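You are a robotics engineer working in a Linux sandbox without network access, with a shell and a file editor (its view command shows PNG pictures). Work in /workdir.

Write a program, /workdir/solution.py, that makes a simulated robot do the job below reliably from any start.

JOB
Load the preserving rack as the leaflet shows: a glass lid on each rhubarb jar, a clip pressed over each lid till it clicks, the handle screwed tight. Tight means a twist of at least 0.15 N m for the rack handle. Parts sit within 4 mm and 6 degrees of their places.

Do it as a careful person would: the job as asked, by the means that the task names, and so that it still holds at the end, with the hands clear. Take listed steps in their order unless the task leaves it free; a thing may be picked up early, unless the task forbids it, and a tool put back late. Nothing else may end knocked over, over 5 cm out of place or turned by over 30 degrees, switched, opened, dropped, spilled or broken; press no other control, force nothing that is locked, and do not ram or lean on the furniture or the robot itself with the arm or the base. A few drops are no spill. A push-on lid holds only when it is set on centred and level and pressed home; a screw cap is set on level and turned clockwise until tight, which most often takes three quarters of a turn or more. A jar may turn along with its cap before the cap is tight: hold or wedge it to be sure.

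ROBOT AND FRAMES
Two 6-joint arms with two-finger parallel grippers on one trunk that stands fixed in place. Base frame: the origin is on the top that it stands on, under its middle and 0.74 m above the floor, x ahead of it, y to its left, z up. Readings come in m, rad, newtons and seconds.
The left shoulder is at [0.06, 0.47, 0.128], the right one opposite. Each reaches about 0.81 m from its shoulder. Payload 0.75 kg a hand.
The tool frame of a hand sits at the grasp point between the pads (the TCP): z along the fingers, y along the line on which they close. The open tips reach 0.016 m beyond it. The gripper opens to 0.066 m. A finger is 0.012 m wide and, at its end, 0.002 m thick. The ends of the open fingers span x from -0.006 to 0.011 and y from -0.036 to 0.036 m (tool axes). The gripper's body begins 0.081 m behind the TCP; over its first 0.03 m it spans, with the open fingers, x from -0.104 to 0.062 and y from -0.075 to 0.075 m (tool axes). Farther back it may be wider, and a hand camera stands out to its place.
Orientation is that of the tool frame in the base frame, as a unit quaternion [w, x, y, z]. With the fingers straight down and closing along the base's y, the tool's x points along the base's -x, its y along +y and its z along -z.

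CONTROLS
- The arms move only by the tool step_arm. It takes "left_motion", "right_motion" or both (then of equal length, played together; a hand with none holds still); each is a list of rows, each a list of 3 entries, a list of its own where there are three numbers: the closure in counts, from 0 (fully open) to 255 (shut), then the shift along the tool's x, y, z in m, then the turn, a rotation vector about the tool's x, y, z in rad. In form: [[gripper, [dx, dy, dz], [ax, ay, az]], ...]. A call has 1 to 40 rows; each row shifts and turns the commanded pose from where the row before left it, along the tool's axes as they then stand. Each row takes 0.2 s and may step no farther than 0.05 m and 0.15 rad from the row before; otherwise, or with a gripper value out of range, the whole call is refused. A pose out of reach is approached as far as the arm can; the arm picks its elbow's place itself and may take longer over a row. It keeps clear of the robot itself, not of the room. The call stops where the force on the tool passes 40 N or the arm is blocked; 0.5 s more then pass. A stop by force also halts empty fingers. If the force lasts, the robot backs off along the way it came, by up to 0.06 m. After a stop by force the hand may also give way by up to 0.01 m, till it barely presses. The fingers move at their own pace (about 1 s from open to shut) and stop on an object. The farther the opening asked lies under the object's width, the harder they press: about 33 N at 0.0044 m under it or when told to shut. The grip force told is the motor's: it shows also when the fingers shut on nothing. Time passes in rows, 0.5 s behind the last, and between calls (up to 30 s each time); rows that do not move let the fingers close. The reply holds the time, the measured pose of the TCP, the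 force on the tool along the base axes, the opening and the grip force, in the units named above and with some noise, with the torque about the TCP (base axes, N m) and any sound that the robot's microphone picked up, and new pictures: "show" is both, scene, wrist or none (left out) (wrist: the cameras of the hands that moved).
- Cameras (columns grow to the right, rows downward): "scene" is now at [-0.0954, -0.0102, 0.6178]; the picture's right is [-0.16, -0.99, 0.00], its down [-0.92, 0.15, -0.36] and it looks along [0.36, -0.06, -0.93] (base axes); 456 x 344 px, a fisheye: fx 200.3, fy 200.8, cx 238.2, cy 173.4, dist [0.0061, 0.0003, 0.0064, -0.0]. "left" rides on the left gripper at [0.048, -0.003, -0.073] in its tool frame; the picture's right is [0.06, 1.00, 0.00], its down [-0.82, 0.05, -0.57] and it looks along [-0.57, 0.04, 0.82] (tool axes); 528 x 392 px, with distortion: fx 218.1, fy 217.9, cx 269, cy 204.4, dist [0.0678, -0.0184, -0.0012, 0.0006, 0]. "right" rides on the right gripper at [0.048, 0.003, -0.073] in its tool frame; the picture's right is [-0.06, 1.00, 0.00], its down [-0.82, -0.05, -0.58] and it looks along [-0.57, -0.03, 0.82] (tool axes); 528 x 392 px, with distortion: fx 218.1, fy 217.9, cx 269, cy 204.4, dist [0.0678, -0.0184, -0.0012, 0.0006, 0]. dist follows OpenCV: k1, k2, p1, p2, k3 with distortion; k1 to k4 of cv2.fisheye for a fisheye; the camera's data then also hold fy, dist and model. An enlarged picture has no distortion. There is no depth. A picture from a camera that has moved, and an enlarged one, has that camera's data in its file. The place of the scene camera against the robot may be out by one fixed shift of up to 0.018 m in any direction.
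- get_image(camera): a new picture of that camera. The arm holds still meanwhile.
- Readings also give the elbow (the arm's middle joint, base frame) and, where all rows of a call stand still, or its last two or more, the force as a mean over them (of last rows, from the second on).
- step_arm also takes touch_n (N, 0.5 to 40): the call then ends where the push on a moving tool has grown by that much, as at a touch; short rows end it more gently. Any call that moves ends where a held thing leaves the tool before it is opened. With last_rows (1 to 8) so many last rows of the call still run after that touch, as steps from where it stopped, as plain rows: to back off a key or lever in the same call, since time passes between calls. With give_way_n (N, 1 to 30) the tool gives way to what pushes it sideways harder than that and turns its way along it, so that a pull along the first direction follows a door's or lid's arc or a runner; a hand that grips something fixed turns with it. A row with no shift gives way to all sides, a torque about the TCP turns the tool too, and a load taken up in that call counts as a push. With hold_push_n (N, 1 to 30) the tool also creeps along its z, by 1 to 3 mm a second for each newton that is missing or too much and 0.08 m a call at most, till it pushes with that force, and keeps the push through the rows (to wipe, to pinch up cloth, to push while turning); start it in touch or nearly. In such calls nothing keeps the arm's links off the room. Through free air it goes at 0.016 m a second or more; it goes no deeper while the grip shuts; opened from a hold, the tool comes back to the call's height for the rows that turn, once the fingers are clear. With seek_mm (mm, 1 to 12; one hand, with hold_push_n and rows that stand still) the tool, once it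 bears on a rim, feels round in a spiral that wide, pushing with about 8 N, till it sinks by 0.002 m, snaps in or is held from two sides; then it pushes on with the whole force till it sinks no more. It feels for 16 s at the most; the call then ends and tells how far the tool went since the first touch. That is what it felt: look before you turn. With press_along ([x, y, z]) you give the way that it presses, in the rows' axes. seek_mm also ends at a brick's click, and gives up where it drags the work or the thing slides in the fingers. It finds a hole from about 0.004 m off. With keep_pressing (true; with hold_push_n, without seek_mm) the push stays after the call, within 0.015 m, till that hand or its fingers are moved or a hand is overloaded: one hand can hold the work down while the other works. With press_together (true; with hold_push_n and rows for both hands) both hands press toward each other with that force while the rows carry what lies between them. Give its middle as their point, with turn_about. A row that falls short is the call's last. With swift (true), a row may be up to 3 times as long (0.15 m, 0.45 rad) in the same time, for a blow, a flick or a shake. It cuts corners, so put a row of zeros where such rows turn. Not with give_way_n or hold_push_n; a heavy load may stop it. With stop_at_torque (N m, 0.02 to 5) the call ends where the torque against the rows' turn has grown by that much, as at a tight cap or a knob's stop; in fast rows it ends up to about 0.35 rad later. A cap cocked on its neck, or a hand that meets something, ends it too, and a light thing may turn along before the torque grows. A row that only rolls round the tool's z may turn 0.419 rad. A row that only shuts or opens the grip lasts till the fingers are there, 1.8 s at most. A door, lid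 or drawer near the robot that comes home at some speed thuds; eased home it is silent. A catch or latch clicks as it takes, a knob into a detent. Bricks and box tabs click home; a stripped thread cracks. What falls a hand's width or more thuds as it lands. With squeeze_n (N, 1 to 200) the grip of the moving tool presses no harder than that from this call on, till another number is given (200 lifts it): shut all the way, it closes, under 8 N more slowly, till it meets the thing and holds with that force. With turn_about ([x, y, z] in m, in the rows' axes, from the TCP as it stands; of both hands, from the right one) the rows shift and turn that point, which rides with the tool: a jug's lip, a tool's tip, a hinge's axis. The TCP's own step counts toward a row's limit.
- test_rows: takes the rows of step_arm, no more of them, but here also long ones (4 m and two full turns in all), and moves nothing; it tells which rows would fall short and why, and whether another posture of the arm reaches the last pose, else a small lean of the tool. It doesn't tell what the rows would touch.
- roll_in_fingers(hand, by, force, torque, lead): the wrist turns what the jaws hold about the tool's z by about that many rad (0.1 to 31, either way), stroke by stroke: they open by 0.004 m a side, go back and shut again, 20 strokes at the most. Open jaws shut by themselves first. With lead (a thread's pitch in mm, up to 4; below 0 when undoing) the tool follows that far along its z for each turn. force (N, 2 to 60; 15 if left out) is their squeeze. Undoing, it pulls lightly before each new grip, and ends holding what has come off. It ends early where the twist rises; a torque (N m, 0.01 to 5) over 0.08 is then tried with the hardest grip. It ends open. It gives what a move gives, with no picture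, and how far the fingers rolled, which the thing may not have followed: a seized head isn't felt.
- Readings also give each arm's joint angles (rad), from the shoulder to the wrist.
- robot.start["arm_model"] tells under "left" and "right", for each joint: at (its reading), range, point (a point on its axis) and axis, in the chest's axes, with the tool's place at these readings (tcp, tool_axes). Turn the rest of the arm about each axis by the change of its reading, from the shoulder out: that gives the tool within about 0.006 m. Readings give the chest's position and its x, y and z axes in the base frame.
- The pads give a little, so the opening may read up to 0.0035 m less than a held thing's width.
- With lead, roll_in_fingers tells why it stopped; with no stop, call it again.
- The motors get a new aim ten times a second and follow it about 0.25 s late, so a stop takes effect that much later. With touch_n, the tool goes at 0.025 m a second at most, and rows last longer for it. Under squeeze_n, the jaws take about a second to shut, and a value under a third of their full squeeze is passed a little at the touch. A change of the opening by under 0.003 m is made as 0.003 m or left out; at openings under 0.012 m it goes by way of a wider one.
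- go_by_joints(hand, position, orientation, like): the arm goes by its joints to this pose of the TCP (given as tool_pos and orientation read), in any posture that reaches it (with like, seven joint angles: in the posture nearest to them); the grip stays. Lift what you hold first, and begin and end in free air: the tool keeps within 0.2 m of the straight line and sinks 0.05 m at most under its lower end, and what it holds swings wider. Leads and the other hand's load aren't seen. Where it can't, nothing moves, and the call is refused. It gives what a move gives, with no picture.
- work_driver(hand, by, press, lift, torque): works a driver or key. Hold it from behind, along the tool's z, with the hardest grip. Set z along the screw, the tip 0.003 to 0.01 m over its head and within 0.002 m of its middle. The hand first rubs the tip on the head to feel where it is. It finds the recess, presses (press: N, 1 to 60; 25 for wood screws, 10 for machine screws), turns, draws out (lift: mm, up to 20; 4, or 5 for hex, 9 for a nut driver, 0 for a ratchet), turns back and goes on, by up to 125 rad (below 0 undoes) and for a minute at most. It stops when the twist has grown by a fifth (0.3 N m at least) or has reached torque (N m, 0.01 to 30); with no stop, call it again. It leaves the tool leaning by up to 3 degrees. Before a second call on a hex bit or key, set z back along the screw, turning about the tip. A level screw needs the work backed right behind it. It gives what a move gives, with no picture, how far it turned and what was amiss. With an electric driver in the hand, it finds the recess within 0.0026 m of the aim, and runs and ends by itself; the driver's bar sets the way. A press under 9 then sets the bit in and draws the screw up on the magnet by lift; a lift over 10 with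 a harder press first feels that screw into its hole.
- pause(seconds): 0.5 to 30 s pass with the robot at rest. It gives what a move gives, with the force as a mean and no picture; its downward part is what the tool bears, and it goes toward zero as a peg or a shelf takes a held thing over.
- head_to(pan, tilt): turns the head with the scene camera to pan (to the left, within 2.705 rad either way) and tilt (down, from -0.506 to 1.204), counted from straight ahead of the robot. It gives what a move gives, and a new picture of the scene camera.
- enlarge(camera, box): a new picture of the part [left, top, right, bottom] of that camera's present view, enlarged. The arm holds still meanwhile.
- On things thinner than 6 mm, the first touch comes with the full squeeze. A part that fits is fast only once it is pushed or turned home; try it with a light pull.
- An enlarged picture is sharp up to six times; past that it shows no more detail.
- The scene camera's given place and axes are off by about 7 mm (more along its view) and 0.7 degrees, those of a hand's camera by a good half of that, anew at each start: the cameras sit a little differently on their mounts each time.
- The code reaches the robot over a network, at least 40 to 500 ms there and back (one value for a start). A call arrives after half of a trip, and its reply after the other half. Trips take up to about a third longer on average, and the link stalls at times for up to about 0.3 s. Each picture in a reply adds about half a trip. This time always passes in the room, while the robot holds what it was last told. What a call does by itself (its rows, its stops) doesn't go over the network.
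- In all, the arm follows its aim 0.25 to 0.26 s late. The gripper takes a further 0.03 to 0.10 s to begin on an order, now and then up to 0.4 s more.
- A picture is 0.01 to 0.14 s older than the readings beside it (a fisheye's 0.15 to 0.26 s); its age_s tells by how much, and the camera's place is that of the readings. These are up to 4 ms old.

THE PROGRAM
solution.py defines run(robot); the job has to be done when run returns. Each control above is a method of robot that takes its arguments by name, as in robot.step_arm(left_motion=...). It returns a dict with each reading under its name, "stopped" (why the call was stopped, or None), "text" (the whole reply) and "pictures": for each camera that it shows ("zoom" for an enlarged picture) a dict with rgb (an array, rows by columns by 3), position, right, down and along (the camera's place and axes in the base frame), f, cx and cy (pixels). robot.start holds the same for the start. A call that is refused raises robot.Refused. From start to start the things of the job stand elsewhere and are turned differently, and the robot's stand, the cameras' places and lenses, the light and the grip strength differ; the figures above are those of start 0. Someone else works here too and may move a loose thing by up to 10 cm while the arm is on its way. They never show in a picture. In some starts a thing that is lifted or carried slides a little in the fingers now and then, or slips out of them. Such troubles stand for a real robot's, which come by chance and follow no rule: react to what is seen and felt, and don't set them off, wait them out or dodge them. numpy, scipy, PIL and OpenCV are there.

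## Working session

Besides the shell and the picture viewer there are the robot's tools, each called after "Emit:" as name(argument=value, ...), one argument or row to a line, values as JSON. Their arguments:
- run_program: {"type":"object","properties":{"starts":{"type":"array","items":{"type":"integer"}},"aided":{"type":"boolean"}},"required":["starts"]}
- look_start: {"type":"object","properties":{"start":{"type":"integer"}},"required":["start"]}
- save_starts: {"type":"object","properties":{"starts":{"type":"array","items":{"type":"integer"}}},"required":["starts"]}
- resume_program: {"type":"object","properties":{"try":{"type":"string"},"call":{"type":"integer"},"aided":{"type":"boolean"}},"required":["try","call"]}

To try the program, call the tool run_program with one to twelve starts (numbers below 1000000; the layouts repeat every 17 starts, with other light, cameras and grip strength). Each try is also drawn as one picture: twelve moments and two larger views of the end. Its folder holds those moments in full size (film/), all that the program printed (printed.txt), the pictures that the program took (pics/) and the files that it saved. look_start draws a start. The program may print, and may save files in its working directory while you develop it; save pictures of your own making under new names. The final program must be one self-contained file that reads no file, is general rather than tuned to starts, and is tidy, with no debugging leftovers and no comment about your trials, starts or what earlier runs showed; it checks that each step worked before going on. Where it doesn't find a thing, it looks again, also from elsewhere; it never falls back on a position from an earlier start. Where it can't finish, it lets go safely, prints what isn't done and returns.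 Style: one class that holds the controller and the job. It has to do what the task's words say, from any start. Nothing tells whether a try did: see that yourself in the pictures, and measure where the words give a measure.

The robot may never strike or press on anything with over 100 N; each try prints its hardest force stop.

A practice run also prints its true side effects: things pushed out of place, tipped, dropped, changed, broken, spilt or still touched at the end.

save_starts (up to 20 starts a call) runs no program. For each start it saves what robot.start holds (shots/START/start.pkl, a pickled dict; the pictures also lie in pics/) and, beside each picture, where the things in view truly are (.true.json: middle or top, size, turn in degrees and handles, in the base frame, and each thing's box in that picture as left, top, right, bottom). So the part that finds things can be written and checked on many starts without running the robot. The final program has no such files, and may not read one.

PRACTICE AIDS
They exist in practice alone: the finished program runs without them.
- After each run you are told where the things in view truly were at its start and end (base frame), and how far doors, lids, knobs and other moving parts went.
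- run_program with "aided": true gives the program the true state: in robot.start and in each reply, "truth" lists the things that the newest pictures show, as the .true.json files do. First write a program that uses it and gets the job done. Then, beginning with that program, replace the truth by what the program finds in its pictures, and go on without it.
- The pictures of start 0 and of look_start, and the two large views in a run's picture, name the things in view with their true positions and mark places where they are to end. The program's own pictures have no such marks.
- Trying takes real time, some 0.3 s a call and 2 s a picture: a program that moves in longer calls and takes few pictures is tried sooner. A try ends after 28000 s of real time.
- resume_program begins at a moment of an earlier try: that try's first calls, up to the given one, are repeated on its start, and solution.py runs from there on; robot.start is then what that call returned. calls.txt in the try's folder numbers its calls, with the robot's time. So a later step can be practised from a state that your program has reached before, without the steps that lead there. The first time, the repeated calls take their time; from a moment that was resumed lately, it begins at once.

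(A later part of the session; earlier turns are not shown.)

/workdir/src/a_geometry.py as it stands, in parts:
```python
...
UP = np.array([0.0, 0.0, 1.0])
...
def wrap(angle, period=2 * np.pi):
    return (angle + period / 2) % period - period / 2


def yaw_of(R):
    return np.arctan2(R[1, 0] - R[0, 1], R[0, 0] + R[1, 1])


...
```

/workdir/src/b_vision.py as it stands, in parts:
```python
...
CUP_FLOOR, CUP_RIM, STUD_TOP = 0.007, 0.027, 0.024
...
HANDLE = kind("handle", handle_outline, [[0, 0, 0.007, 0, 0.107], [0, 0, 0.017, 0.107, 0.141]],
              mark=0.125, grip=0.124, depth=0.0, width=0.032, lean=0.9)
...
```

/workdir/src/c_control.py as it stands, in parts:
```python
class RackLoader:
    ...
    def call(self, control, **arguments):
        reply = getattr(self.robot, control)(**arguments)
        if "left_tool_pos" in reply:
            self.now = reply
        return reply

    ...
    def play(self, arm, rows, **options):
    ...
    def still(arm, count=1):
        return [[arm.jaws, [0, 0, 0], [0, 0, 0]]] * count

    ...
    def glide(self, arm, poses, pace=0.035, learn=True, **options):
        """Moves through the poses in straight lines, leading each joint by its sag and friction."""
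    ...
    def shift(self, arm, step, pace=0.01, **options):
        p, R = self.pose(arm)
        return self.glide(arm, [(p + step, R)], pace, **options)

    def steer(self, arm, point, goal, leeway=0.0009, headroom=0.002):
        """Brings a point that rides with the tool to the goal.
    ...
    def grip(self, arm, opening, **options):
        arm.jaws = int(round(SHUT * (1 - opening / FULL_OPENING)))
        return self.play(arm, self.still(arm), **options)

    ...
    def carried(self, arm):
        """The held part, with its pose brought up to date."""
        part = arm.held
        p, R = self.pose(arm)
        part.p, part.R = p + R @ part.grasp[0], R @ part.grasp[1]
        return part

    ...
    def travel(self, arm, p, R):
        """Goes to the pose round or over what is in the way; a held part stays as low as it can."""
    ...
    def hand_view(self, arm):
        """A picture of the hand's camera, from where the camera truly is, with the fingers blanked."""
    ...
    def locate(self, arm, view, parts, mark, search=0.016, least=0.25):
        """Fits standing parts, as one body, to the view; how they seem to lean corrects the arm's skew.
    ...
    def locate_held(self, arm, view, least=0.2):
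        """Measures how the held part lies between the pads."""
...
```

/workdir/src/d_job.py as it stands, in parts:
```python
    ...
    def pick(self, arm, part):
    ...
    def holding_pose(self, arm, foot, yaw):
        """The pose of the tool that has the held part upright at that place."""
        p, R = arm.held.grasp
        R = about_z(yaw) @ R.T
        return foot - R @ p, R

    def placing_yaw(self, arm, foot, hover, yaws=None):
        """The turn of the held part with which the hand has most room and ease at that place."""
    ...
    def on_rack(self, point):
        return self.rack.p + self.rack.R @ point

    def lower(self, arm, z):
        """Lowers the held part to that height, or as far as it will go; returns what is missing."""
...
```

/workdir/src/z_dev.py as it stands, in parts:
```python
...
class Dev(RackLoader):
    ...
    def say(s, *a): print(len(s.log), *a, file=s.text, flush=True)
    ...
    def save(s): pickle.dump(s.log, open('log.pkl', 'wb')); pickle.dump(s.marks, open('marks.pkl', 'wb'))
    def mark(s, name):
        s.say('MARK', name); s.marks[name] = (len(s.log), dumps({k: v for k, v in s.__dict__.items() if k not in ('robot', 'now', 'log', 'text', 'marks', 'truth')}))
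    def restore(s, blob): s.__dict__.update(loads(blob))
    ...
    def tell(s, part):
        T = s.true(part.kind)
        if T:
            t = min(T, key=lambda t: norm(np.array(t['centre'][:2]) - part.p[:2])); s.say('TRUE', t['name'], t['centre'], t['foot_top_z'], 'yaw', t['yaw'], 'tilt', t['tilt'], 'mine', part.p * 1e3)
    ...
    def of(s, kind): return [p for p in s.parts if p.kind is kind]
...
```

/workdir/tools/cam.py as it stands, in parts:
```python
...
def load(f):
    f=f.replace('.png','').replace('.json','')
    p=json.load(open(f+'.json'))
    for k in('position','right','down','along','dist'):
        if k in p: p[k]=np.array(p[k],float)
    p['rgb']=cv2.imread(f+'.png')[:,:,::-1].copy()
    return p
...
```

```bash
cd /workdir && cat src/d_job.py src/z_dev.py; cat src/t2.py; cat mk.sh
```

```text
    # ------------------------------------------------------------ picking and placing

    @staticmethod
    def grasp_point(part, R):
        return part.p + UP * part.kind.grip - R[:, 2] * part.kind.depth

    def grasp_axes(self, arm, part):
        """The least leaning way to take the part that is in reach and clear of its neighbours."""
        toward, obstacles = bearing(arm.name, part.p), self.obstacles(but=[part])
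        if part.kind is CLIP:
            headings = yaw_of(part.R) + np.array([-np.pi / 2, np.pi / 2])
        else:
            headings = toward + np.radians(np.arange(-90, 91, 15))
        lift = 0.06 if part.kind is HANDLE else 0.025
        options = []
        for heading in headings:
            for lean in np.radians(np.arange(0, 73, 2.5)):
                R = hand_axes(heading, lean)
                p = self.grasp_point(part, R)
                if in_reach(arm.name, p, R) and in_reach(arm.name, p + lift * UP, R):
                    jam = self.intrusion(p + gripper_points(FULL_OPENING) @ R.T, obstacles, 0.006, 0) + 0.004
                    options.append((lean + 0.15 * abs(wrap(heading - toward)) + 60 * max(jam, 0), R))
                    break
        return min(options, key=lambda option: option[0]) if options else (np.inf, None)

    def pick(self, arm, part):
        kind = part.kind
        above = kind.height - kind.grip + 0.024 - kind.depth
        R = self.grasp_axes(arm, part)[1]
        self.travel(arm, self.grasp_point(part, R) - R[:, 2] * (above + 0.04), R)
        if not self.locate(arm, self.hand_view(arm), [part], self.mark_of(part), 0.024):
            return False
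        R = self.grasp_axes(arm, part)[1]
        self.glide(arm, [(self.grasp_point(part, R) - R[:, 2] * above, R)], 0.015)
        if not self.locate(arm, self.hand_view(arm), [part], self.mark_of(part), 0.006):
            return False
        if kind is CLIP:
            self.grip(arm, 0.036)
        R = self.grasp_axes(arm, part)[1]
        pads, goal = UP * kind.depth, part.p + UP * kind.grip
        self.glide(arm, [(self.grasp_point(part, R) - R[:, 2] * above * 0.7, R)], 0.008)
        self.steer(arm, pads, goal - R[:, 2] * above * 0.7, 0.001, 0.004)
        self.steer(arm, pads, goal, 0.001, 0.0012)
        p, R = self.pose(arm)
        self.grip(arm, 0)
        self.note("grip", kind.name, round(self.opening(arm), 4), (p + R @ pads - goal) * 1000, np.degrees(tilt_of(-R)).round())
        if abs(self.opening(arm) - kind.width + 0.001) > 0.004:
            self.let_go(arm)
            return False
        slide = R[:, 1] * (R[:, 1] @ (p - goal))
        arm.held, part.grasp = part, (R.T @ (part.p + slide - p), R.T @ part.R)
        self.shift(arm, UP * (0.052 if kind is HANDLE else 0.016), 0.006)
        return self.locate_held(arm, self.hand_view(arm))

    def let_go(self, arm, opening=FULL_OPENING):
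        if arm.held:
            self.carried(arm).R = about_z(yaw_of(arm.held.R))
        arm.held = None
        self.grip(arm, opening)
        self.shift(arm, -self.pose(arm)[1][:, 2] * 0.045, 0.01)
        if opening < FULL_OPENING:
            self.grip(arm, FULL_OPENING)

    def holding_pose(self, arm, foot, yaw):
        """The pose of the tool that has the held part upright at that place."""
        p, R = arm.held.grasp
        R = about_z(yaw) @ R.T
        return foot - R @ p, R

    def placing_yaw(self, arm, foot, hover, yaws=None):
        """The turn of the held part with which the hand has most room and ease at that place."""
        obstacles, options = self.obstacles(), []
        for yaw in np.radians(np.arange(0, 360, 10)) if yaws is None else yaws:
            p, R = self.holding_pose(arm, foot, yaw)
            jam = self.intrusion(p + gripper_points(FULL_OPENING)[4:] @ R.T, obstacles, 0.006, 0) + 0.006
            twist = wrap(np.arctan2(-R[0, 1], R[1, 1]) - bearing(arm.name, foot))
            wrist_straight = max(0.45 - joints_for(arm.name, p, R)[4], 0)
            far = sum(not in_reach(arm.name, p + height * UP, R) for height in (0, hover))
            options.append((abs(twist) + 200 * max(jam, 0) + 4 * wrist_straight + 10 * far, yaw))
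        return min(options)[1]

    def hover(self, arm, seat, entry, yaws=None, hovers=(0.016, 0.005)):
        """Brings the held part just over its seat, looking at both; `entry` is how deep it goes in."""
        part = arm.held
        yaw = self.placing_yaw(arm, seat(), entry + 0.02, yaws)
        self.travel(arm, *self.holding_pose(arm, seat() + UP * (entry + 0.022), yaw))
        for search, height in zip((0.012, 0), hovers):
            view, before = self.hand_view(arm), yaw_of(self.rack.R)
            self.locate_held(arm, view)
            self.locate(arm, view, [self.rack] + self.loaded, seat() + UP * entry, search, 0.15)
            yaw += wrap(yaw_of(self.rack.R) - before)
            self.glide(arm, [self.holding_pose(arm, seat() + UP * (entry + height), yaw)], 0.006)
            self.steer(arm, part.grasp[0], seat() + UP * (entry + height))

    def on_rack(self, point):
        return self.rack.p + self.rack.R @ point

    def lower(self, arm, z):
        """Lowers the held part to that height, or as far as it will go; returns what is missing."""
        for _ in range(3):
            missing = self.carried(arm).p[2] - z
            if missing < 0.0008:
                break
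            self.shift(arm, -UP * (missing - 0.002 if missing > 0.006 else missing + 0.0005), 0.004, learn=missing > 0.006)
            if missing - (self.carried(arm).p[2] - z) < 0.0004:
                break
        return self.carried(arm).p[2] - z

    def rest(self, arm):
        self.travel(arm, SHOULDER[arm.name] * FLAT + [0.3, -0.06 if arm is self.left else 0.0, 0.24], hand_axes(0))

    def bring_near(self, part):
        """Moves a part that is too far for the left hand's upright grasp to a nearer, vacated place."""
        arm = min((self.left, self.right), key=lambda arm: self.grasp_axes(arm, part)[0])
        if arm is self.right:
            self.rest(self.left)
        if not self.pick(arm, part):
            return False
        spot = min((p for p in self.vacated if norm(p - part.p) < 0.3), key=lambda p: norm(p - SHOULDER["left"]))
        self.travel(arm, *self.holding_pose(arm, spot + 0.016 * UP, self.placing_yaw(arm, spot, 0.016)))
        self.locate_held(arm, self.hand_view(arm))
        self.note("down", self.lower(arm, spot[2] - 0.002))
        self.let_go(arm)
        if arm is self.right:
            self.rest(arm)
        return True

    def take(self, part):
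        if self.grasp_axes(self.left, part)[0] > part.kind.lean and not self.bring_near(part):
            return False
        stood = part.p * FLAT + BOARD * UP
        self.vacated.append(stood)
        return self.pick(self.left, part)


import pickle, time, re, base64, zlib
np.set_printoptions(precision=1, suppress=True, linewidth=200)
NAMES = {'rhubarb jar': JAR, 'glass lid': LID, 'spring clip': CLIP, 'rack handle': HANDLE, 'preserving rack': RACK}
import io
KINDS = {k.name: k for k in list(globals().values()) if isinstance(k, SimpleNamespace) and hasattr(k, 'solids')}
def dumps(o):
    f = io.BytesIO(); P = type('P', (pickle.Pickler,), {'persistent_id': lambda s, x: x.name if isinstance(x, SimpleNamespace) and hasattr(x, 'solids') else None}); P(f).dump(o); return base64.b64encode(zlib.compress(f.getvalue())).decode()
def loads(b): return type('U', (pickle.Unpickler,), {'persistent_load': lambda s, n: KINDS[n]})(io.BytesIO(zlib.decompress(base64.b64decode(b)))).load()
def draw(view, edges, scale=2):
    im = cv2.resize(((view.rgb[:, :, ::-1] / 255.) ** .75 * 255).astype(np.uint8), None, fx=scale, fy=scale, interpolation=cv2.INTER_CUBIC)
    u, _, ok = edge_pixels(view, edges[:, :3], edges[:, 3:6])
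    for q, c in zip(u[ok], edges[ok, 6]): cv2.circle(im, tuple(int(z) for z in (q + .5) * scale), 1, [(0, 255, 255), (255, 0, 0), (0, 255, 0)][int(c)], -1)
    return im
class Dev(RackLoader):
    def __init__(s, robot):
        super().__init__(robot); s.log = []; s.marks = {}; s.text = open('notes.txt', 'w'); s.truth = robot.start.get('truth'); s.k = 0
    def call(s, control, **k):
        r = super().call(control, **k)
        if r.get('truth'): s.truth = r['truth']
        s.log.append((control, k, {a: b for a, b in r.items() if a != 'pictures'}, {c: {a: b for a, b in p.items() if a != 'rgb'} for c, p in r.get('pictures', {}).items()}))
        if r.get('stopped'): s.say('STOPPED', r['stopped'])
        for line in r['text'].split('\n'):
            if not re.match(r'(left|right)_|time_s|chest|head pan|(left|right) joints allow|taken', line): s.say('TEXT', line[:400])
        return r
    def say(s, *a): print(len(s.log), *a, file=s.text, flush=True)
    def glide(s, arm, poses, *a, **k):
        p0 = s.pose(arm)[0]; r = super().glide(arm, poses, *a, **k); p, R = s.pose(arm); B = about_z(bearing(arm.name, p)).T
        s.say('  glide', B @ (poses[-1][0] - p0) * 1e3, 'err', B @ (p - poses[-1][0]) * 1e3, 'trim', arm.trim * 1e3, 'F', np.array(r[arm.name + '_ft_force'])); return r
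    def note(s, what, *a):
        if what in ('locate', 'held'):
            view, edges, parts, shift, spin, q = a; s.k += 1
            s.say(what, parts[0].kind.name, 'shift', shift * 1e3, 'turn', np.degrees(turn_of(spin)), 'q %.2f' % q, 'skew', np.degrees(turn_of(s.left.skew)))
            cv2.imwrite('v%03d_%s_%s.jpg' % (len(s.log), what, parts[0].kind.name), draw(view, edges), [1, 88])
        else: s.say(what, *a)
    def save(s): pickle.dump(s.log, open('log.pkl', 'wb')); pickle.dump(s.marks, open('marks.pkl', 'wb'))
    def mark(s, name):
        s.say('MARK', name); s.marks[name] = (len(s.log), dumps({k: v for k, v in s.__dict__.items() if k not in ('robot', 'now', 'log', 'text', 'marks', 'truth')}))
    def restore(s, blob): s.__dict__.update(loads(blob))
    def true(s, kind):
        return [t for t in s.truth if NAMES.get(t['name']) is kind]
    def tell(s, part):
        T = s.true(part.kind)
        if T:
            t = min(T, key=lambda t: norm(np.array(t['centre'][:2]) - part.p[:2])); s.say('TRUE', t['name'], t['centre'], t['foot_top_z'], 'yaw', t['yaw'], 'tilt', t['tilt'], 'mine', part.p * 1e3)
    def aided_survey(s):
        for t in s.truth:
            if t['name'] in NAMES: s.parts.append(new_part(NAMES[t['name']], [*t['centre'][:2], t['foot_top_z'][0]], np.radians(t['yaw'])))
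            if t['name'] == 'preserving rack leaflet': s.leaflet = t
        s.rack = s.of(RACK)[0]
        for h in s.of(HANDLE): s.parts.append(new_part(HOLDER, h.p))
    def of(s, kind): return [p for p in s.parts if p.kind is kind]
    def leaf_pose(s, c, yaw, depth=0.015, lift=0):
        u = about_z(yaw)[:, 0]; v = about_z(yaw)[:, 1]; lean = np.radians(28); z = -v * np.sin(lean) - UP * np.cos(lean); R = np.column_stack([u, np.cross(z, u), z])
        return np.r_[c[0], c[1], 0.265 + lift] + v * 0.043 + z * depth, R
    def aided_park(s):
        L = s.leaflet; c = np.array(L['centre'][:2]); yaw = np.radians(L['yaw']); a = s.left; d = np.radians; O = np.zeros(3)
        p, R = s.pose(a); s.glide(a, [(np.r_[p[:2], 0.34], R), s.leaf_pose(c, yaw, -0.05)]); s.steer(a, O, s.leaf_pose(c, yaw, -0.05)[0], .003, .003)
        s.glide(a, [s.leaf_pose(c, yaw)], .015); s.grip(a, 0); s.say('leaflet grip', s.opening(a))
        s.glide(a, [s.leaf_pose(c, yaw, lift=0.035)], .01)
        s.glide(a, [s.leaf_pose(x, y, lift=0.035) for x, y in [((0.19, 0.29), yaw), ((0.16, 0.25), d(15)), ((0.0, 0.205), d(5)), ((-0.14, 0.18), d(12)), ((-0.21, 0.14), d(30))]], .02)
        s.glide(a, [s.leaf_pose((-0.21, 0.14), d(30))], .01); s.grip(a, FULL_OPENING)
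        s.glide(a, [s.leaf_pose((-0.21, 0.14), d(30), -0.06), (np.array([0.1, 0.22, 0.36]), hand_axes(d(-80))), (np.array([0.3, 0.2, 0.26]), hand_axes(d(-50)))])
def run(robot):
    s = Dev(robot); a = s.left
    try:
        s.aided_survey()
        for arm in (s.left, s.right): s.fix_aim(arm); s.say('lens', s.find_lens(arm), arm.lens * 1e3)
        s.aided_park(); s.fix_aim(a)
        s.glide(a, [(s.rack.p + UP * 0.13, hand_axes(bearing('left', s.rack.p), 0.1))])
        s.say('lens', s.find_lens(a), a.lens * 1e3)
        s.locate(a, s.hand_view(a), [s.rack], s.mark_of(s.rack), 0.03); s.locate(a, s.hand_view(a), [s.rack], s.mark_of(s.rack), 0.006); s.tell(s.rack)
        near = lambda p: norm(p.p - SHOULDER['left'])
        cups = sorted(CUPS, key=lambda c: -s.on_rack(c)[1]); jars = sorted(s.of(JAR), key=near)
        for jar, cup in zip(jars, cups):
            if not s.take(jar): s.say('pick failed'); return
            seat = lambda: s.on_rack(cup + UP * CUP_FLOOR)
            s.hover(a, seat, CUP_RIM - CUP_FLOOR); s.tell(s.carried(a)); s.tell(s.rack)
            s.lower(a, seat()[2] + 0.001); s.say('seated', (s.carried(a).p - seat()) * 1e3)
            s.let_go(a); v = s.hand_view(a)
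            s.locate(a, v, [s.rack] + s.loaded, seat(), 0); s.locate(a, v, [jar], s.mark_of(jar), 0.006); s.say('in cup', (jar.p - seat()) * 1e3); s.tell(jar); s.loaded.append(jar)
        s.mark('lids')
        lids = sorted(s.of(LID), key=near)
        for lid, jar in zip(lids, jars[::-1]):
            if not s.take(lid): s.say('pick failed'); return
            seat = lambda: jar.p + UP * 0.069
            s.hover(a, seat, 0.006); s.tell(s.carried(a)); s.tell(jar)
            s.lower(a, seat()[2] - 0.001); s.say('seated', (s.carried(a).p - seat()) * 1e3)
            s.let_go(a); v = s.hand_view(a)
            s.locate(a, v, [s.rack] + s.loaded, seat(), 0); s.locate(a, v, [lid], s.mark_of(lid), 0.006); s.say('on jar', (lid.p - seat()) * 1e3); s.tell(lid); s.loaded.append(lid)
        s.mark('clips')
        for k, (clip, jar, lid) in enumerate(zip(sorted(s.of(CLIP), key=near), jars[::-1], lids)):
            if not s.take(clip): s.say('pick failed'); return
            seat = lambda: lid.p + UP * (0.018 - 0.026)
            s.hover(a, seat, 0.026, yaw_of(s.rack.R) + np.array([0, np.pi])); s.tell(s.carried(a)); s.tell(jar)
            s.lower(a, seat()[2] + 0.003); s.say('seated', (s.carried(a).p - seat()) * 1e3); s.hand_view(a); s.tell(clip); s.mark('press%d' % k)
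            if k % 2:
                for i in range(7):
                    r = s.shift(a, -UP * (0.004 + 0.003 * i), 0.004, learn=False); s.say('press', (s.carried(a).p - seat()) * 1e3, s.opening(a))
                    if 'click' in r['text'] or r['stopped']: break
            else:
                for f in (8, 16, 28):
                    r = s.play(a, s.still(a, 10), hold_push_n=f, press_along=(s.pose(a)[1].T @ -UP).tolist()); s.say('push', f, (s.carried(a).p - seat()) * 1e3, r['left_ft_force'])
                    if 'click' in r['text'] or r['stopped']: break
                s.lose_aim(a)
            s.hand_view(a); s.tell(clip)
            s.let_go(a, 0.036); v = s.hand_view(a); s.locate(a, v, [s.rack] + s.loaded, seat(), 0); s.locate(a, v, [clip], s.mark_of(clip), 0.006); s.say('clip', (clip.p - seat()) * 1e3); s.tell(clip); s.tell(lid); s.loaded.append(clip)
        s.mark('handle'); h = s.of(HANDLE)[0]
        R = s.grasp_axes(a, h)[1]; s.say('handle lean', np.degrees(np.arccos(-R[2, 2])))
        for back in (0.09, 0.05):
            s.travel(a, s.grasp_point(h, R) - R[:, 2] * back, R); s.locate(a, s.hand_view(a), [h], s.mark_of(h), 0.02); s.tell(h)
        s.mark('handle2')
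    finally: s.save()
#!/bin/sh
cd /workdir/src && cat a_geometry.py b_vision.py c_control.py d_job.py z_dev.py "$@" > ../solution.py && cd .. && python3 -c "import solution"
```

View /workdir/start0/pics/000_scene.png

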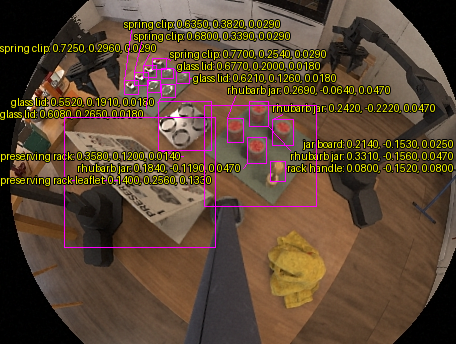

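```bash
cd /workdir && ls runs runs/015_start3 | head -80; tail -30 runs/015_start3/notes.txt; tail -12 runs/015_start3/calls.txt | cut -c1-250; cat tools/runs.py tools/cam.py tools/fake.py
```

```text
runs:
004_start28
005_start28
006_start28
007_start31
008_start31
009_start31
010_start28
010_start4
011_start0
011_start10
011_start28
011_start3
011_start31
011_start4
012_start28
012_start3
013_start3
014_start28
014_start3
015_start10
015_start28
015_start3

runs/015_start3:
calls.txt
film
film.png
log.pkl
marks.pkl
notes.txt
pics
printed.txt
solution.py
v015_locate_rack.jpg
v016_locate_rack.jpg
v018_locate_jar.jpg
v020_locate_jar.jpg
v028_held_jar.jpg
v030_held_jar.jpg
v030_locate_rack.jpg
v035_held_jar.jpg
v035_locate_rack.jpg
v045_locate_jar.jpg
v045_locate_rack.jpg
v047_locate_jar.jpg
v049_locate_jar.jpg
v054_held_jar.jpg
v056_held_jar.jpg
v056_locate_rack.jpg
v064_held_jar.jpg
v064_locate_rack.jpg
v071_locate_jar.jpg
v071_locate_rack.jpg
v074_locate_jar.jpg
v076_locate_jar.jpg
v084_held_jar.jpg
v086_held_jar.jpg
v093_locate_jar.jpg
v095_locate_jar.jpg
v108_held_jar.jpg
v110_held_jar.jpg
v110_locate_rack.jpg
v116_held_jar.jpg
v116_locate_rack.jpg
v128_locate_jar.jpg
v128_locate_rack.jpg
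v131_locate_jar.jpg
v133_locate_jar.jpg
v140_held_jar.jpg
v142_held_jar.jpg
v149_locate_jar.jpg
v151_locate_jar.jpg
v162_held_jar.jpg
v164_held_jar.jpg
v164_locate_rack.jpg
v166_held_jar.jpg
v166_locate_rack.jpg
v176_locate_jar.jpg
v176_locate_rack.jpg
490 press [ 4.6 -3.   1. ] 0.0191
491   glide [  0.   0. -19.] err [-0.6  0.5 19. ] trim [ 2.  -3.9  5.3 -0.4 -3.9  1.4] F [-5.2  2.8 38.1]
491 press [ 5.5 -3.2  1.1] 0.0191
492 STOPPED stopped in row 7 (left hand): the force on the tool passed its limit at 43 N (the readings are from after the stop); the commanded pose is now the measured one
492 TEXT stops so far: 1, the hardest at 43 N
492 TEXT stopped in row 7 (left hand): the force on the tool passed its limit at 43 N (the readings are from after the stop); the commanded pose is now the measured one
492   glide [  0.   0. -22.] err [-0.4  1.6 22.5] trim [ 2.  -3.9  5.3 -0.4 -3.9  1.4] F [-4.   3.7  1.7]
492 press [ 7.4 -2.8  1.8] 0.0191
493 TRUE spring clip [0.361, 0.172, 0.089] [0.068, 0.11] yaw 60.0 tilt 2 mine [366.2 172.9  68.7]
494 TEXT stops so far: 1, the hardest at 43 N
495 TEXT stops so far: 1, the hardest at 43 N
495   glide [-6.9  0.4 44.5] err [2.  0.7 3.9] trim [-0.9  4.4  5.6  3.4  7.1  3.1] F [ 0.5  0.1 -7. ]
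496 TEXT stops so far: 1, the hardest at 43 N
497 locate rack shift [ 0.5  0.2 -1.1] turn [-0.3 -0.1  0.2] q 0.48 skew [ 4.7 -0.8 -0. ]
497 locate clip shift [-8.1  2.8 -0.6] turn [-0.   0.  -3.2] q 0.54 skew [ 4.8 -0.6 -0. ]
497 clip [-1.  -0.5  2.3]
497 TRUE spring clip [0.358, 0.171, 0.088] [0.068, 0.108] yaw 57.0 tilt 0 mine [358.2 175.8  68.1]
497 TRUE glass lid [0.358, 0.172, 0.085] [0.076, 0.094] yaw 17.0 tilt 0 mine [359.3 176.3  73.8]
497 MARK handle
497 handle lean 22.500000000000004
498 TEXT stops so far: 1, the hardest at 43 N
499 TEXT stops so far: 1, the hardest at 43 N
499   glide [ 279.1 -297.8   44.7] err [-1.5 -0.7 -4. ] trim [  2.3   6.  -16.9   1.6   8.   -0.4] F [ 0.5 18.1 -8. ]
500 locate handle shift [ 6.2  5.1 -1.6] turn [-0.2 -0.9  0.3] q 0.45 skew [ 4.8 -0.6 -0. ]
500 TRUE rack handle [0.052, -0.129, 0.08] [0.009, 0.15] yaw 36.0 tilt 0 mine [  57.5 -123.8    7.2]
501 TEXT stops so far: 1, the hardest at 43 N
501   glide [ 11.5   6.  -34.7] err [-0.5  0.2 -1.2] trim [ 0.7 -0.   1.7  2.  -5.3  0.8] F [ -0.8 -20.8   3.6]
502 locate handle shift [ 0.1 -0.2  1.7] turn [-0.2 -0.5 -0.1] q 0.46 skew [ 4.3 -0.5 -0. ]
502 TRUE rack handle [0.052, -0.129, 0.08] [0.009, 0.15] yaw 36.0 tilt 0 mine [  57.4 -123.8    8.9]
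502 MARK handle2
491 666.0 s step_arm
492 668.1 s step_arm
493 668.2 s get_image
494 669.3 s step_arm
495 671.2 s step_arm
496 672.6 s step_arm
497 672.8 s get_image
498 673.9 s go_by_joints
499 678.4 s step_arm
500 678.6 s get_image
501 680.6 s step_arm
502 680.7 s get_image
import pickle,glob,numpy as np,cv2,os
from cam import load
def shots(run):
    """pictures of a run with tag, last readings and truth"""
    L=pickle.load(open(run+'/log.pkl','rb')); out=[]; now=None
    F=[f for f in sorted(glob.glob(run+'/pics/*.png'),key=lambda f:int(os.path.basename(f).split('_')[0]) if os.path.basename(f)[0].isdigit() else -1) if os.path.basename(f)[0].isdigit() and not os.path.basename(f).startswith('000_')]
    n=sum(len(l[3]) for l in L); F=F[len(F)-n:] if len(F)>n else F
    for i,(name,k,r,pics) in enumerate(L):
        if 'left_tool_pos' in r: now=r
        for c in pics:
            f=F.pop(0); p=load(f); p.update(tag=k.get('tag',''),cam=k.get('camera',c),now=now,truth=r.get('truth'),file=f,zoom=c=='zoom',call=i+1); out.append(p)
    return out
import numpy as np, json, cv2
def load(f):
    f=f.replace('.png','').replace('.json','')
    p=json.load(open(f+'.json'))
    for k in('position','right','down','along','dist'):
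        if k in p: p[k]=np.array(p[k],float)
    p['rgb']=cv2.imread(f+'.png')[:,:,::-1].copy()
    return p
def proj(pic,P):
    P=np.atleast_2d(np.array(P,float))
    v=(P-pic['position'])@np.array([pic['right'],pic['down'],pic['along']]).T
    if pic.get('model')=='fisheye':
        r=np.hypot(v[:,0],v[:,1]); th=np.arctan2(r,v[:,2]); k=pic['dist']
        td=th*(1+k[0]*th**2+k[1]*th**4+k[2]*th**6+k[3]*th**8); xy=v[:,:2]*(td/r)[:,None]
    else:
        xy=v[:,:2]/v[:,2:]
        if 'dist' in pic:
            k=pic['dist']; x,y=xy.T; r2=x*x+y*y; s=1+k[0]*r2+k[1]*r2*r2
            xy=np.c_[x*s+2*k[2]*x*y+k[3]*(r2+2*x*x),y*s+k[2]*(r2+2*y*y)+2*k[3]*x*y]
    return xy*[pic['f'],pic.get('fy',pic['f'])]+[pic['cx'],pic['cy']]
def ortho(pic,c,z,half,res=0.0002,yaw=0):
    n=int(2*half/res); g=(np.arange(n)-n/2)*res; X,Y=np.meshgrid(g,-g); a=np.radians(yaw)
    P=np.c_[c[0]+X.ravel()*np.cos(a)-Y.ravel()*np.sin(a),c[1]+X.ravel()*np.sin(a)+Y.ravel()*np.cos(a),np.full(n*n,z)]
    u=proj(pic,P).astype(np.float32).reshape(n,n,2)
    return cv2.remap(pic['rgb'],u[...,0],u[...,1],cv2.INTER_CUBIC)
"""kinematic stand-in for the robot, to catch exceptions before a real try"""
import sys,pickle,copy,os,numpy as np
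sys.path.insert(0,'/workdir'); import solution as S
from scipy.spatial.transform import Rotation
class Fake:
    Refused=type('R',(Exception,),{})
    def __init__(s,n):
        import json
        s.start=pickle.load(open(f'/workdir/shots/{n}/start.pkl','rb')); s.start['truth']=json.load(open(f'/workdir/shots/{n}/pics/000_scene.true.json'))['things']; s.r=dict(s.start); s.P={}
        for h in('left','right'):
            w,x,y,z=s.r[h+'_orientation']; s.P[h]=(np.array(s.r[h+'_tool_pos']),Rotation.from_quat([x,y,z,w]).as_matrix())
        s.P0=dict(s.P)
    def reply(s):
        r=dict(s.r); r.update(stopped=None,text='',pictures={})
        for h,(p,R) in s.P.items():
            x,y,z,w=Rotation.from_matrix(R).as_quat(); r[h+'_tool_pos']=p.tolist(); r[h+'_orientation']=[w,x,y,z]
            r[h+'_joint angles']=np.insert(S.joints_for(h,p,R)*([-1,1,1,-1,1,-1] if h=='left' else 1),2,0).tolist()
        return r
    def go_by_joints(s,hand,position,orientation): s.P[hand]=(np.array(position),s.P[hand][1]); return s.reply()
    def step_arm(s,**k):
        for h in s.P:
            for g,d,w in k.get(h+'_motion',[]):
                assert np.linalg.norm(d)<=.05 and np.linalg.norm(w)<=.15
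                p,R=s.P[h]; s.P[h]=(p+R@d,R@S.turn(w)); s.r[h+"_opening"]=s.width if g==255 else .066*(1-g/255)
        return s.reply()
    def get_image(s,camera):
        pic=dict(s.start['pictures'][camera])
        if camera in s.P:
            p0,R0=s.P0[camera]; p,R=s.P[camera]; M=R@R0.T; pic['position']=p+M@(pic['position']-p0)
            for k in('right','down','along'): pic[k]=M@pic[k]
        return dict(text='',stopped=None,pictures={camera:pic})
if __name__=='__main__':
    os.makedirs('/tmp/fake',exist_ok=True); os.chdir('/tmp/fake')
    t=S.track
    S.track=lambda *a,**k:(t(*a,**k),(np.zeros(3),np.eye(3),.5))[1]
    F=Fake(sys.argv[1]); F.width=.003; pk=S.RackLoader.pick; jl=S.joint_lag; S.joint_lag=lambda h,q:(np.zeros(6),np.zeros(6))
    def pick(s,arm,part): F.width=part.kind.width; return pk(s,arm,part)
    S.RackLoader.pick=pick; S.run(F)
```

```bash
cd /workdir && cat > tools/blob.py <<'E'
import sys,pickle
m=pickle.load(open(f'/workdir/runs/{sys.argv[1]}/marks.pkl','rb'))
if len(sys.argv)<3: print({k:v[0] for k,v in m.items()})
else:
    open('/workdir/src/blob.py','w').write('BLOB=%r\n'%m[sys.argv[2]][1]); print(m[sys.argv[2]][0])
E
python3 tools/blob.py 015_start3 handle2
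cat > src/t3.py <<'E'
def run(robot):
    s = Dev(robot); s.restore(BLOB); a = s.left; h = s.of(HANDLE)[0]
    try:
        s.say('pick', s.pick(a, h)); s.tell(s.carried(a)); s.say(s.carried(a).R[:, 2] * 100)
        seat = lambda: s.on_rack(UP * STUD_TOP)
        yaws = [y for y in np.radians(np.arange(0, 360, 5))]
        def heading(y):
            R = s.holding_pose(a, seat(), y)[1]; return np.arctan2(-R[0, 1], R[1, 1])
        yaws = [y for y in yaws if abs(wrap(heading(y) - yaw_of(s.rack.R), np.pi / 2)) < 0.05]
        yaw = s.placing_yaw(a, seat(), 0.11, yaws)
        s.travel(a, *s.holding_pose(a, seat() + UP * 0.1, yaw))
        for search, height in ((0.012, 0.05), (0, 0.015), (0, 0.004), (0, 0.004)):
            view = s.hand_view(a); s.tell(s.carried(a)); s.tell(s.rack)
            s.locate_held(a, view); s.locate(a, view, [s.rack] + s.loaded, seat(), search, 0.15)
            s.glide(a, [s.holding_pose(a, seat() + UP * height, yaw)], 0.01)
            s.steer(a, h.grasp[0], seat() + UP * height)
        s.call('enlarge', camera='left', box=[190, 0, 350, 120]); s.tell(s.carried(a)); s.tell(s.rack)
        s.shift(a, UP * 0); s.mark('over')
        s.lower(a, seat()[2] - 0.008); s.say('seated', (s.carried(a).p - seat()) * 1e3); s.hand_view(a); s.tell(h)
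        s.call('enlarge', camera='left', box=[190, 0, 350, 120])
        s.play(a, s.still(a)); s.mark('on')
        s.grip(a, 0.038); s.play(a, s.still(a, 5)); s.hand_view(a); s.tell(h)
        s.grip(a, 0.066); s.play(a, s.still(a, 5)); s.hand_view(a); s.tell(h)
        s.play(a, s.still(a)); s.mark('free')
    finally: s.save()
E
./mk.sh blob.py t3.py
```

```text
502
```

Emit:
resume_program(
  try="015_start3",
  call=501,
  aided=true,
)

```text
start 3: the program ran to its end; ended at 732 s after 45 calls; force stops 1, the hardest at 43 N; side effects: none; picture: runs/016_start3/film.png
truly, at the start (base frame, m): preserving rack middle [0.374, 0.111, 0.014], turned 60.0 degrees; rhubarb jar middle [0.159, -0.107, 0.047], turned 48.0 degrees; glass lid middle [0.582, 0.156, 0.018], turned 39.0 degrees; rhubarb jar middle [0.249, -0.06, 0.047], turned 16.0 degrees; glass lid middle [0.647, 0.222, 0.018], turned 39.0 degrees; rhubarb jar middle [0.207, -0.214, 0.047], turned 61.0 degrees; glass lid middle [0.522, 0.23, 0.018], turned 39.0 degrees; rhubarb jar middle [0.302, -0.157, 0.047], turned 28.0 degrees; glass lid middle [0.587, 0.296, 0.018], turned 39.0 degrees; spring clip middle [0.746, 0.263, 0.029], turned 43.0 degrees; spring clip middle [0.707, 0.311, 0.029], turned 34.0 degrees; spring clip middle [0.668, 0.36, 0.029], turned 41.0 degrees; spring clip middle [0.629, 0.408, 0.029], turned 36.0 degrees; rack handle middle [0.052, -0.129, 0.08], turned 36.0 degrees; preserving rack leaflet middle [0.257, 0.342, 0.133], turned 37.0 degrees; lid board middle [0.606, 0.285, 0.005], turned 39.0 degrees
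truly, at the end (base frame, m): preserving rack middle [0.374, 0.11, 0.014], turned 60.0 degrees; rhubarb jar middle [0.436, 0.128, 0.045], turned 88.0 degrees; glass lid middle [0.435, 0.128, 0.085], turned 29.0 degrees; rhubarb jar middle [0.358, 0.171, 0.045], turned 34.0 degrees; glass lid middle [0.358, 0.172, 0.085], turned 17.0 degrees; rhubarb jar middle [0.39, 0.05, 0.045], turned 86.0 degrees; glass lid middle [0.39, 0.051, 0.085], turned 8.0 degrees; rhubarb jar middle [0.313, 0.094, 0.045], turned 57.0 degrees; glass lid middle [0.313, 0.094, 0.085], turned -1.0 degrees; spring clip middle [0.358, 0.171, 0.088], turned 57.0 degrees; spring clip middle [0.436, 0.128, 0.088], turned 57.0 degrees; spring clip middle [0.313, 0.094, 0.088], turned 58.0 degrees; spring clip middle [0.39, 0.05, 0.088], turned 59.0 degrees; rack handle middle [0.374, 0.11, 0.091], turned 92.0 degrees; lid board middle [0.621, 0.29, 0.005], turned 39.0 degrees; jar board middle [0.186, -0.143, 0.025], turned 36.0 degrees
```

```bash
cd /workdir && grep -v "stops so far" runs/016_start3/notes.txt | cut -c1-170; ls runs/016_start3 runs/016_start3/pics | tr '\n' ' '; cat runs/016_start3/printed.txt; cat tools/mont.py
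```

```text
1   glide [-11.5  -0.6  31.7] err [ 0.8  0.3 -3.1] trim [ 1.  -4.7  2.6  0.6 -1.4 -1.1] F [  0.1 -20.4   5.2]
2 locate handle shift [-0.2  0.2 -1.4] turn [-0.2 -0.3 -0.1] q 0.45 skew [ 4.  -0.3 -0. ]
3   glide [ 15.8  -0.6 -34.6] err [ 0.5  0.2 -3.2] trim [ 3.7  1.4 -9.4 -7.1 11.4  6. ] F [-0.1 19.1 -5.3]
4 locate handle shift [0.1 0.1 1.8] turn [-0.2 -0.2 -0. ] q 0.44 skew [ 3.8 -0.2 -0. ]
5   glide [ 3.6 -0.2 -6.6] err [-0.4 -1.1  0.4] trim [ 3.9 -0.1 -4.7 -2.   4.   1.8] F [-1.  19.5 -4.9]
6   glide [0.4 1.1 0.2] err [ 0.   0.4 -0.1] trim [ 2.5 -1.6 -2.1  0.1  1.4 -2.3] F [-0.6 12.9 -4.2]
7   glide [  9.8  -0.4 -27.5] err [-0.3  0.3 -1. ] trim [ 2.  -2.9 -2.6 -0.3  0.5  0.2] F [-0.8  8.8  0.3]
8 grip handle 0.0292 [ 0.4  0.3 -1. ] 20.0
9   glide [ 0.  0. 52.] err [-0.9  0.6 -4.1] trim [  0.1   1.1 -13.    2.1   5.1  -0.5] F [-1.4 22.8 -8.1]
10 held handle shift [ 0.7 -0.5 -3. ] turn [ 0.4  1.3 -0.2] q 0.32 skew [ 3.7 -0.1 -0. ]
10 pick True
10 TRUE rack handle [0.053, -0.128, 0.128] [0.057, 0.198] yaw 36.0 tilt 1 mine [  56.8 -116.7   59.3]
10 [ 0.9 -3.3 99.9]
11   glide [ 37.1 396.5  62.9] err [ 0.5  1.4 -3.6] trim [-1.1 -4.3 -4.7  0.1  2.9 -0.7] F [ 0.9  0.4 -7.2]
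12 TRUE rack handle [0.378, 0.11, 0.191] [0.12, 0.262] yaw 94.0 tilt 2 mine [377.  117.4 118.5]
12 TRUE preserving rack [0.375, 0.11, 0.014] [0.0, 0.027] yaw 60.0 tilt 0 mine [376.1 116.2  -2. ]
12 held handle shift [-0.1  0.6  0.2] turn [ 0.1 -0.  -0. ] q 0.28 skew [ 3.7 -0.1 -0. ]
12 locate rack shift [-3.2  6.5 -0.7] turn [ 0.6  1.  -1.5] q 0.52 skew [ 3.7 -0.1 -0. ]
13   glide [ -5.    0.8 -47.1] err [-1.   0.2  1.8] trim [  0.3   3.1 -10.1  -4.7   6.5   8. ] F [  8.4 -10.3   3.9]
14 TRUE rack handle [0.374, 0.115, 0.146] [0.075, 0.217] yaw 94.0 tilt 2 mine [375.3 121.8  73. ]
14 TRUE preserving rack [0.375, 0.11, 0.014] [0.0, 0.027] yaw 60.0 tilt 0 mine [375.1 121.4  -2.8]
14 held handle shift [-0.3 -0.1  0.5] turn [ 0.2  0.1 -0.1] q 0.24 skew [ 3.9 -0.8  0. ]
14 locate rack shift [ 0.5 -0.8 -0.1] turn [0.2 0.1 1.1] q 0.48 skew [ 3.9 -0.8  0. ]
15   glide [  1.9  -0.6 -36.6] err [-0.9  0.1 -2.2] trim [  1.8   4.2 -15.5  -2.3  14.5   7.9] F [ 1.6 -1.7  3.7]
16   glide [ 0.4 -0.1  2.2] err [-0.3  0.1  1. ] trim [ 2.7 -0.5 -3.2 -4.5 -4.3  9.4] F [-8.7 10.3 -5.1]
17   glide [ 1.  -0.2  0.3] err [1.7 0.1 0.7] trim [ 2.6 -0.2 -3.6 -5.3  5.3  6.8] F [-3.2  4.9 -1.1]
18   glide [-1.7 -0.1 -0.6] err [-0.4 -0.6 -0.2] trim [ 1.5  0.4 -4.5  1.3  4.4  4.5] F [-3.8  4.6 -2. ]
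19   glide [0.4 0.8 0.2] err [-0.2 -0.2 -0.1] trim [ 1.7 -1.1 -2.   2.5 -0.5  3.3] F [-7.7  8.2 -4.1]
20 TRUE rack handle [0.374, 0.113, 0.11] [0.039, 0.181] yaw 93.0 tilt 1 mine [375.1 120.5  37.3]
20 TRUE preserving rack [0.375, 0.11, 0.014] [0.0, 0.027] yaw 60.0 tilt 0 mine [375.8 120.2  -2.9]
20 held handle shift [-0.2  0.   0.5] turn [-0.1  0.2  0.1] q 0.21 skew [ 3.9 -0.9  0. ]
20 locate rack shift [ 0.2 -0.2  0.2] turn [0.3 0.7 0.9] q 0.43 skew [ 3.9 -0.9  0. ]
21   glide [  1.1   0.6 -11.7] err [0.9 0.5 0.5] trim [ 3.1 -2.1  0.7 -4.4  0.1 10. ] F [ 0.7 -1.4  4.2]
22   glide [-0.7 -0.6 -0.3] err [-0.3  0.7 -1.7] trim [ 2.4 -5.5  0.7 -6.4 -1.9  8.8] F [ 0.  -0.7  1.7]
23   glide [ 0.6 -0.6  0.1] err [-0.5 -0.3 -1.4] trim [ 0.8 -4.3 -6.  -0.5  5.5 -1.1] F [ 0.7 -2.1  2.6]
24   glide [0.4 0.6 2.8] err [-0.7 -0.5 -1.1] trim [ 2.2 -6.9 -4.4 -1.  -0.8  0.3] F [-3.2  2.3 -3.2]
25   glide [1.  0.3 0.4] err [0.6 0.7 0.4] trim [ 0.3 -6.4 -4.4  0.2  2.6 -0.3] F [-3.3  2.7 -4.5]
26   glide [-0.7 -0.3 -0.3] err [0.9 0.4 0.6] trim [ 0.1 -6.8 -2.8 -2.1  4.8  0.7] F [ 0.6 -1.5 -1.4]
27   glide [-0.8 -0.4 -0.3] err [-0.1  0.5  0.9] trim [-0.3 -5.9 -0.9 -3.8  1.7  1. ] F [-2.9  4.4 -4.5]
28 TRUE rack handle [0.376, 0.113, 0.099] [0.028, 0.17] yaw 93.0 tilt 1 mine [377.6 120.1  25.9]
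28 TRUE preserving rack [0.375, 0.11, 0.014] [0.0, 0.027] yaw 60.0 tilt 0 mine [377.1 119.5  -2.7]
28 held handle shift [-0.1  0.2 -0.6] turn [ 0.1 -0.5 -0.1] q 0.21 skew [ 4.1 -1.4  0. ]
28 locate rack shift [ 0.2  0.1 -0.2] turn [0.2 0.4 0.1] q 0.42 skew [ 4.1 -1.4  0. ]
29   glide [ 0.3 -0.6 -1.5] err [-1.1 -0.3  1.2] trim [ 0.3 -1.7 -2.4 -3.8 -1.6  9.8] F [-6.8  8.7 -3.4]
30   glide [0.7 0.4 0.3] err [ 1.6 -0.1  0.8] trim [ 0.4 -3.8  2.3 -3.4  0.   3.1] F [-5.   5.9 -1.2]
31   glide [-2.  -0.1 -2.3] err [0.2 0.4 1.2] trim [-0.1  0.3 -2.1 -0.3  2.   0.5] F [ 10.  -11.   -0.2]
32 TEXT 3.36 times; it has an f, cx and cy of its own
32 TRUE rack handle [0.375, 0.113, 0.099] [0.028, 0.17] yaw 93.0 tilt 1 mine [378.5 119.1  26.2]
32 TRUE preserving rack [0.375, 0.11, 0.014] [0.0, 0.027] yaw 60.0 tilt 0 mine [377.9 119.3  -3. ]
33   glide [0. 0. 0.] err [-0.6 -0.  -0.2] trim [ 0.1  0.2 -2.  -0.6 -1.1 -0.6] F [  9.1 -11.2   0.2]
33 MARK over
34   glide [  0.   0. -11.] err [ 2.3 -2.1  2.6] trim [ 3.3  3.1 -4.1  3.9 16.3 -0.2] F [ 3.2 -7.4  2.4]
35   glide [ 0.   0.  -5.1] err [0.2 0.1 5. ] trim [ 3.3  3.1 -4.1  3.9 16.3 -0.2] F [ 4.4 -8.9 15.1]
35 seated [ 1.8 -4.5 -3.5]
36 TRUE rack handle [0.374, 0.11, 0.091] [0.02, 0.161] yaw 92.0 tilt 0 mine [379.6 114.8  17.6]
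37 TEXT 3.36 times; it has an f, cx and cy of its own
38 MARK on
41 TRUE rack handle [0.374, 0.11, 0.091] [0.02, 0.161] yaw 92.0 tilt 0 mine [379.6 114.8  17.6]
44 TRUE rack handle [0.374, 0.11, 0.091] [0.02, 0.161] yaw 92.0 tilt 0 mine [379.6 114.8  17.6]
45 MARK free
runs/016_start3: calls.txt film film.png log.pkl marks.pkl notes.txt pics printed.txt solution.py v002_locate_handle.jpg v004_locate_handle.jpg v010_held_handle.jpg v012_held_handle.jpg v012_locate_rack.jpg v014_held_handle.jpg v014_locate_rack.jpg v020_held_handle.jpg v020_locate_rack.jpg v028_held_handle.jpg v028_locate_rack.jpg  runs/016_start3/pics: 553_left.json 553_left.png 555_left.json 555_left.png 561_left.json 561_left.png 564_left.json 564_left.png 566_left.json 566_left.png 572_left.json 572_left.png 580_left.json 580_left.png 584_zoom.json 584_zoom.png 588_left.json 588_left.png 589_zoom.json 589_zoom.png 593_left.json 593_left.png 596_left.json 596_left.png import sys, cv2, numpy as np
def mont(files, cols, out, scale=1.0, labels=None):
    ims=[]
    for i,f in enumerate(files):
        im=cv2.imread(f) if isinstance(f,str) else f
        if scale!=1: im=cv2.resize(im,None,fx=scale,fy=scale,interpolation=cv2.INTER_CUBIC if scale>1 else cv2.INTER_AREA)
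        im=im.copy()
        t=labels[i] if labels else (f[-28:] if isinstance(f,str) else str(i))
        cv2.putText(im,t,(3,12),cv2.FONT_HERSHEY_SIMPLEX,0.4,(0,255,255),1)
        ims.append(im)
    h=max(i.shape[0] for i in ims); w=max(i.shape[1] for i in ims)
    rows=(len(ims)+cols-1)//cols
    M=np.zeros((rows*h,cols*w,3),np.uint8)
    for k,i in enumerate(ims):
        M[k//cols*h:k//cols*h+i.shape[0],k%cols*w:k%cols*w+i.shape[1]]=i
    cv2.imwrite(out,M)
if __name__=='__main__':
    mont(sys.argv[4:],int(sys.argv[2]),sys.argv[1],float(sys.argv[3]))
```

View /workdir/runs/016_start3/film.png

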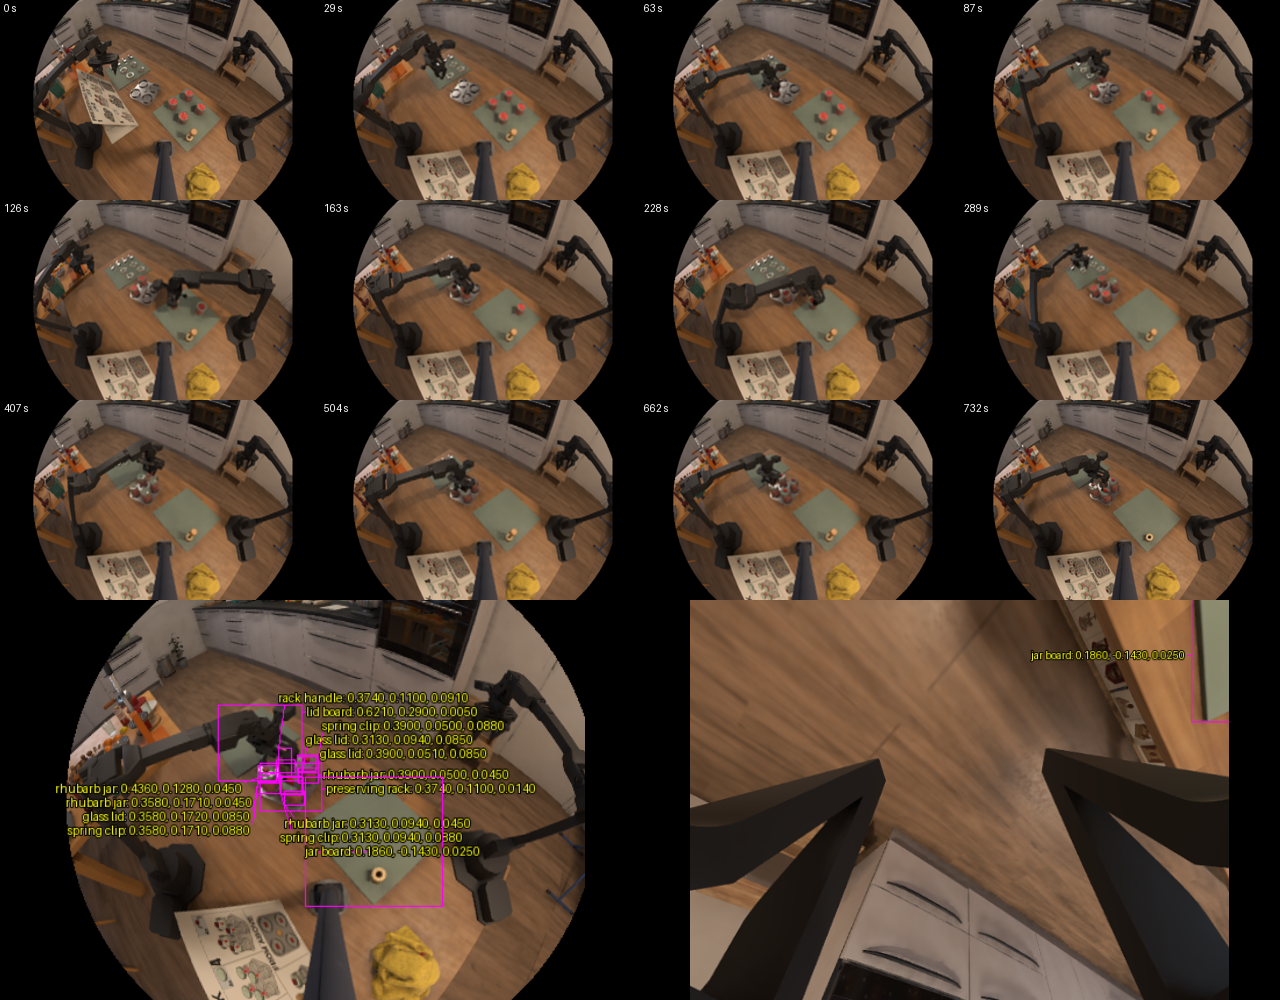

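```bash
cd /workdir/runs/016_start3 && python3 ../../tools/mont.py /tmp/m.png 3 0.5 v004_locate_handle.jpg v010_held_handle.jpg v028_held_handle.jpg && python3 ../../tools/mont.py /tmp/m2.png 3 1 pics/584_zoom.png pics/589_zoom.png pics/596_left.png && python3 ../../tools/mont.py /tmp/m3.png 1 1 /tmp/m.png /tmp/m2.png
```

```text
(no output)
```

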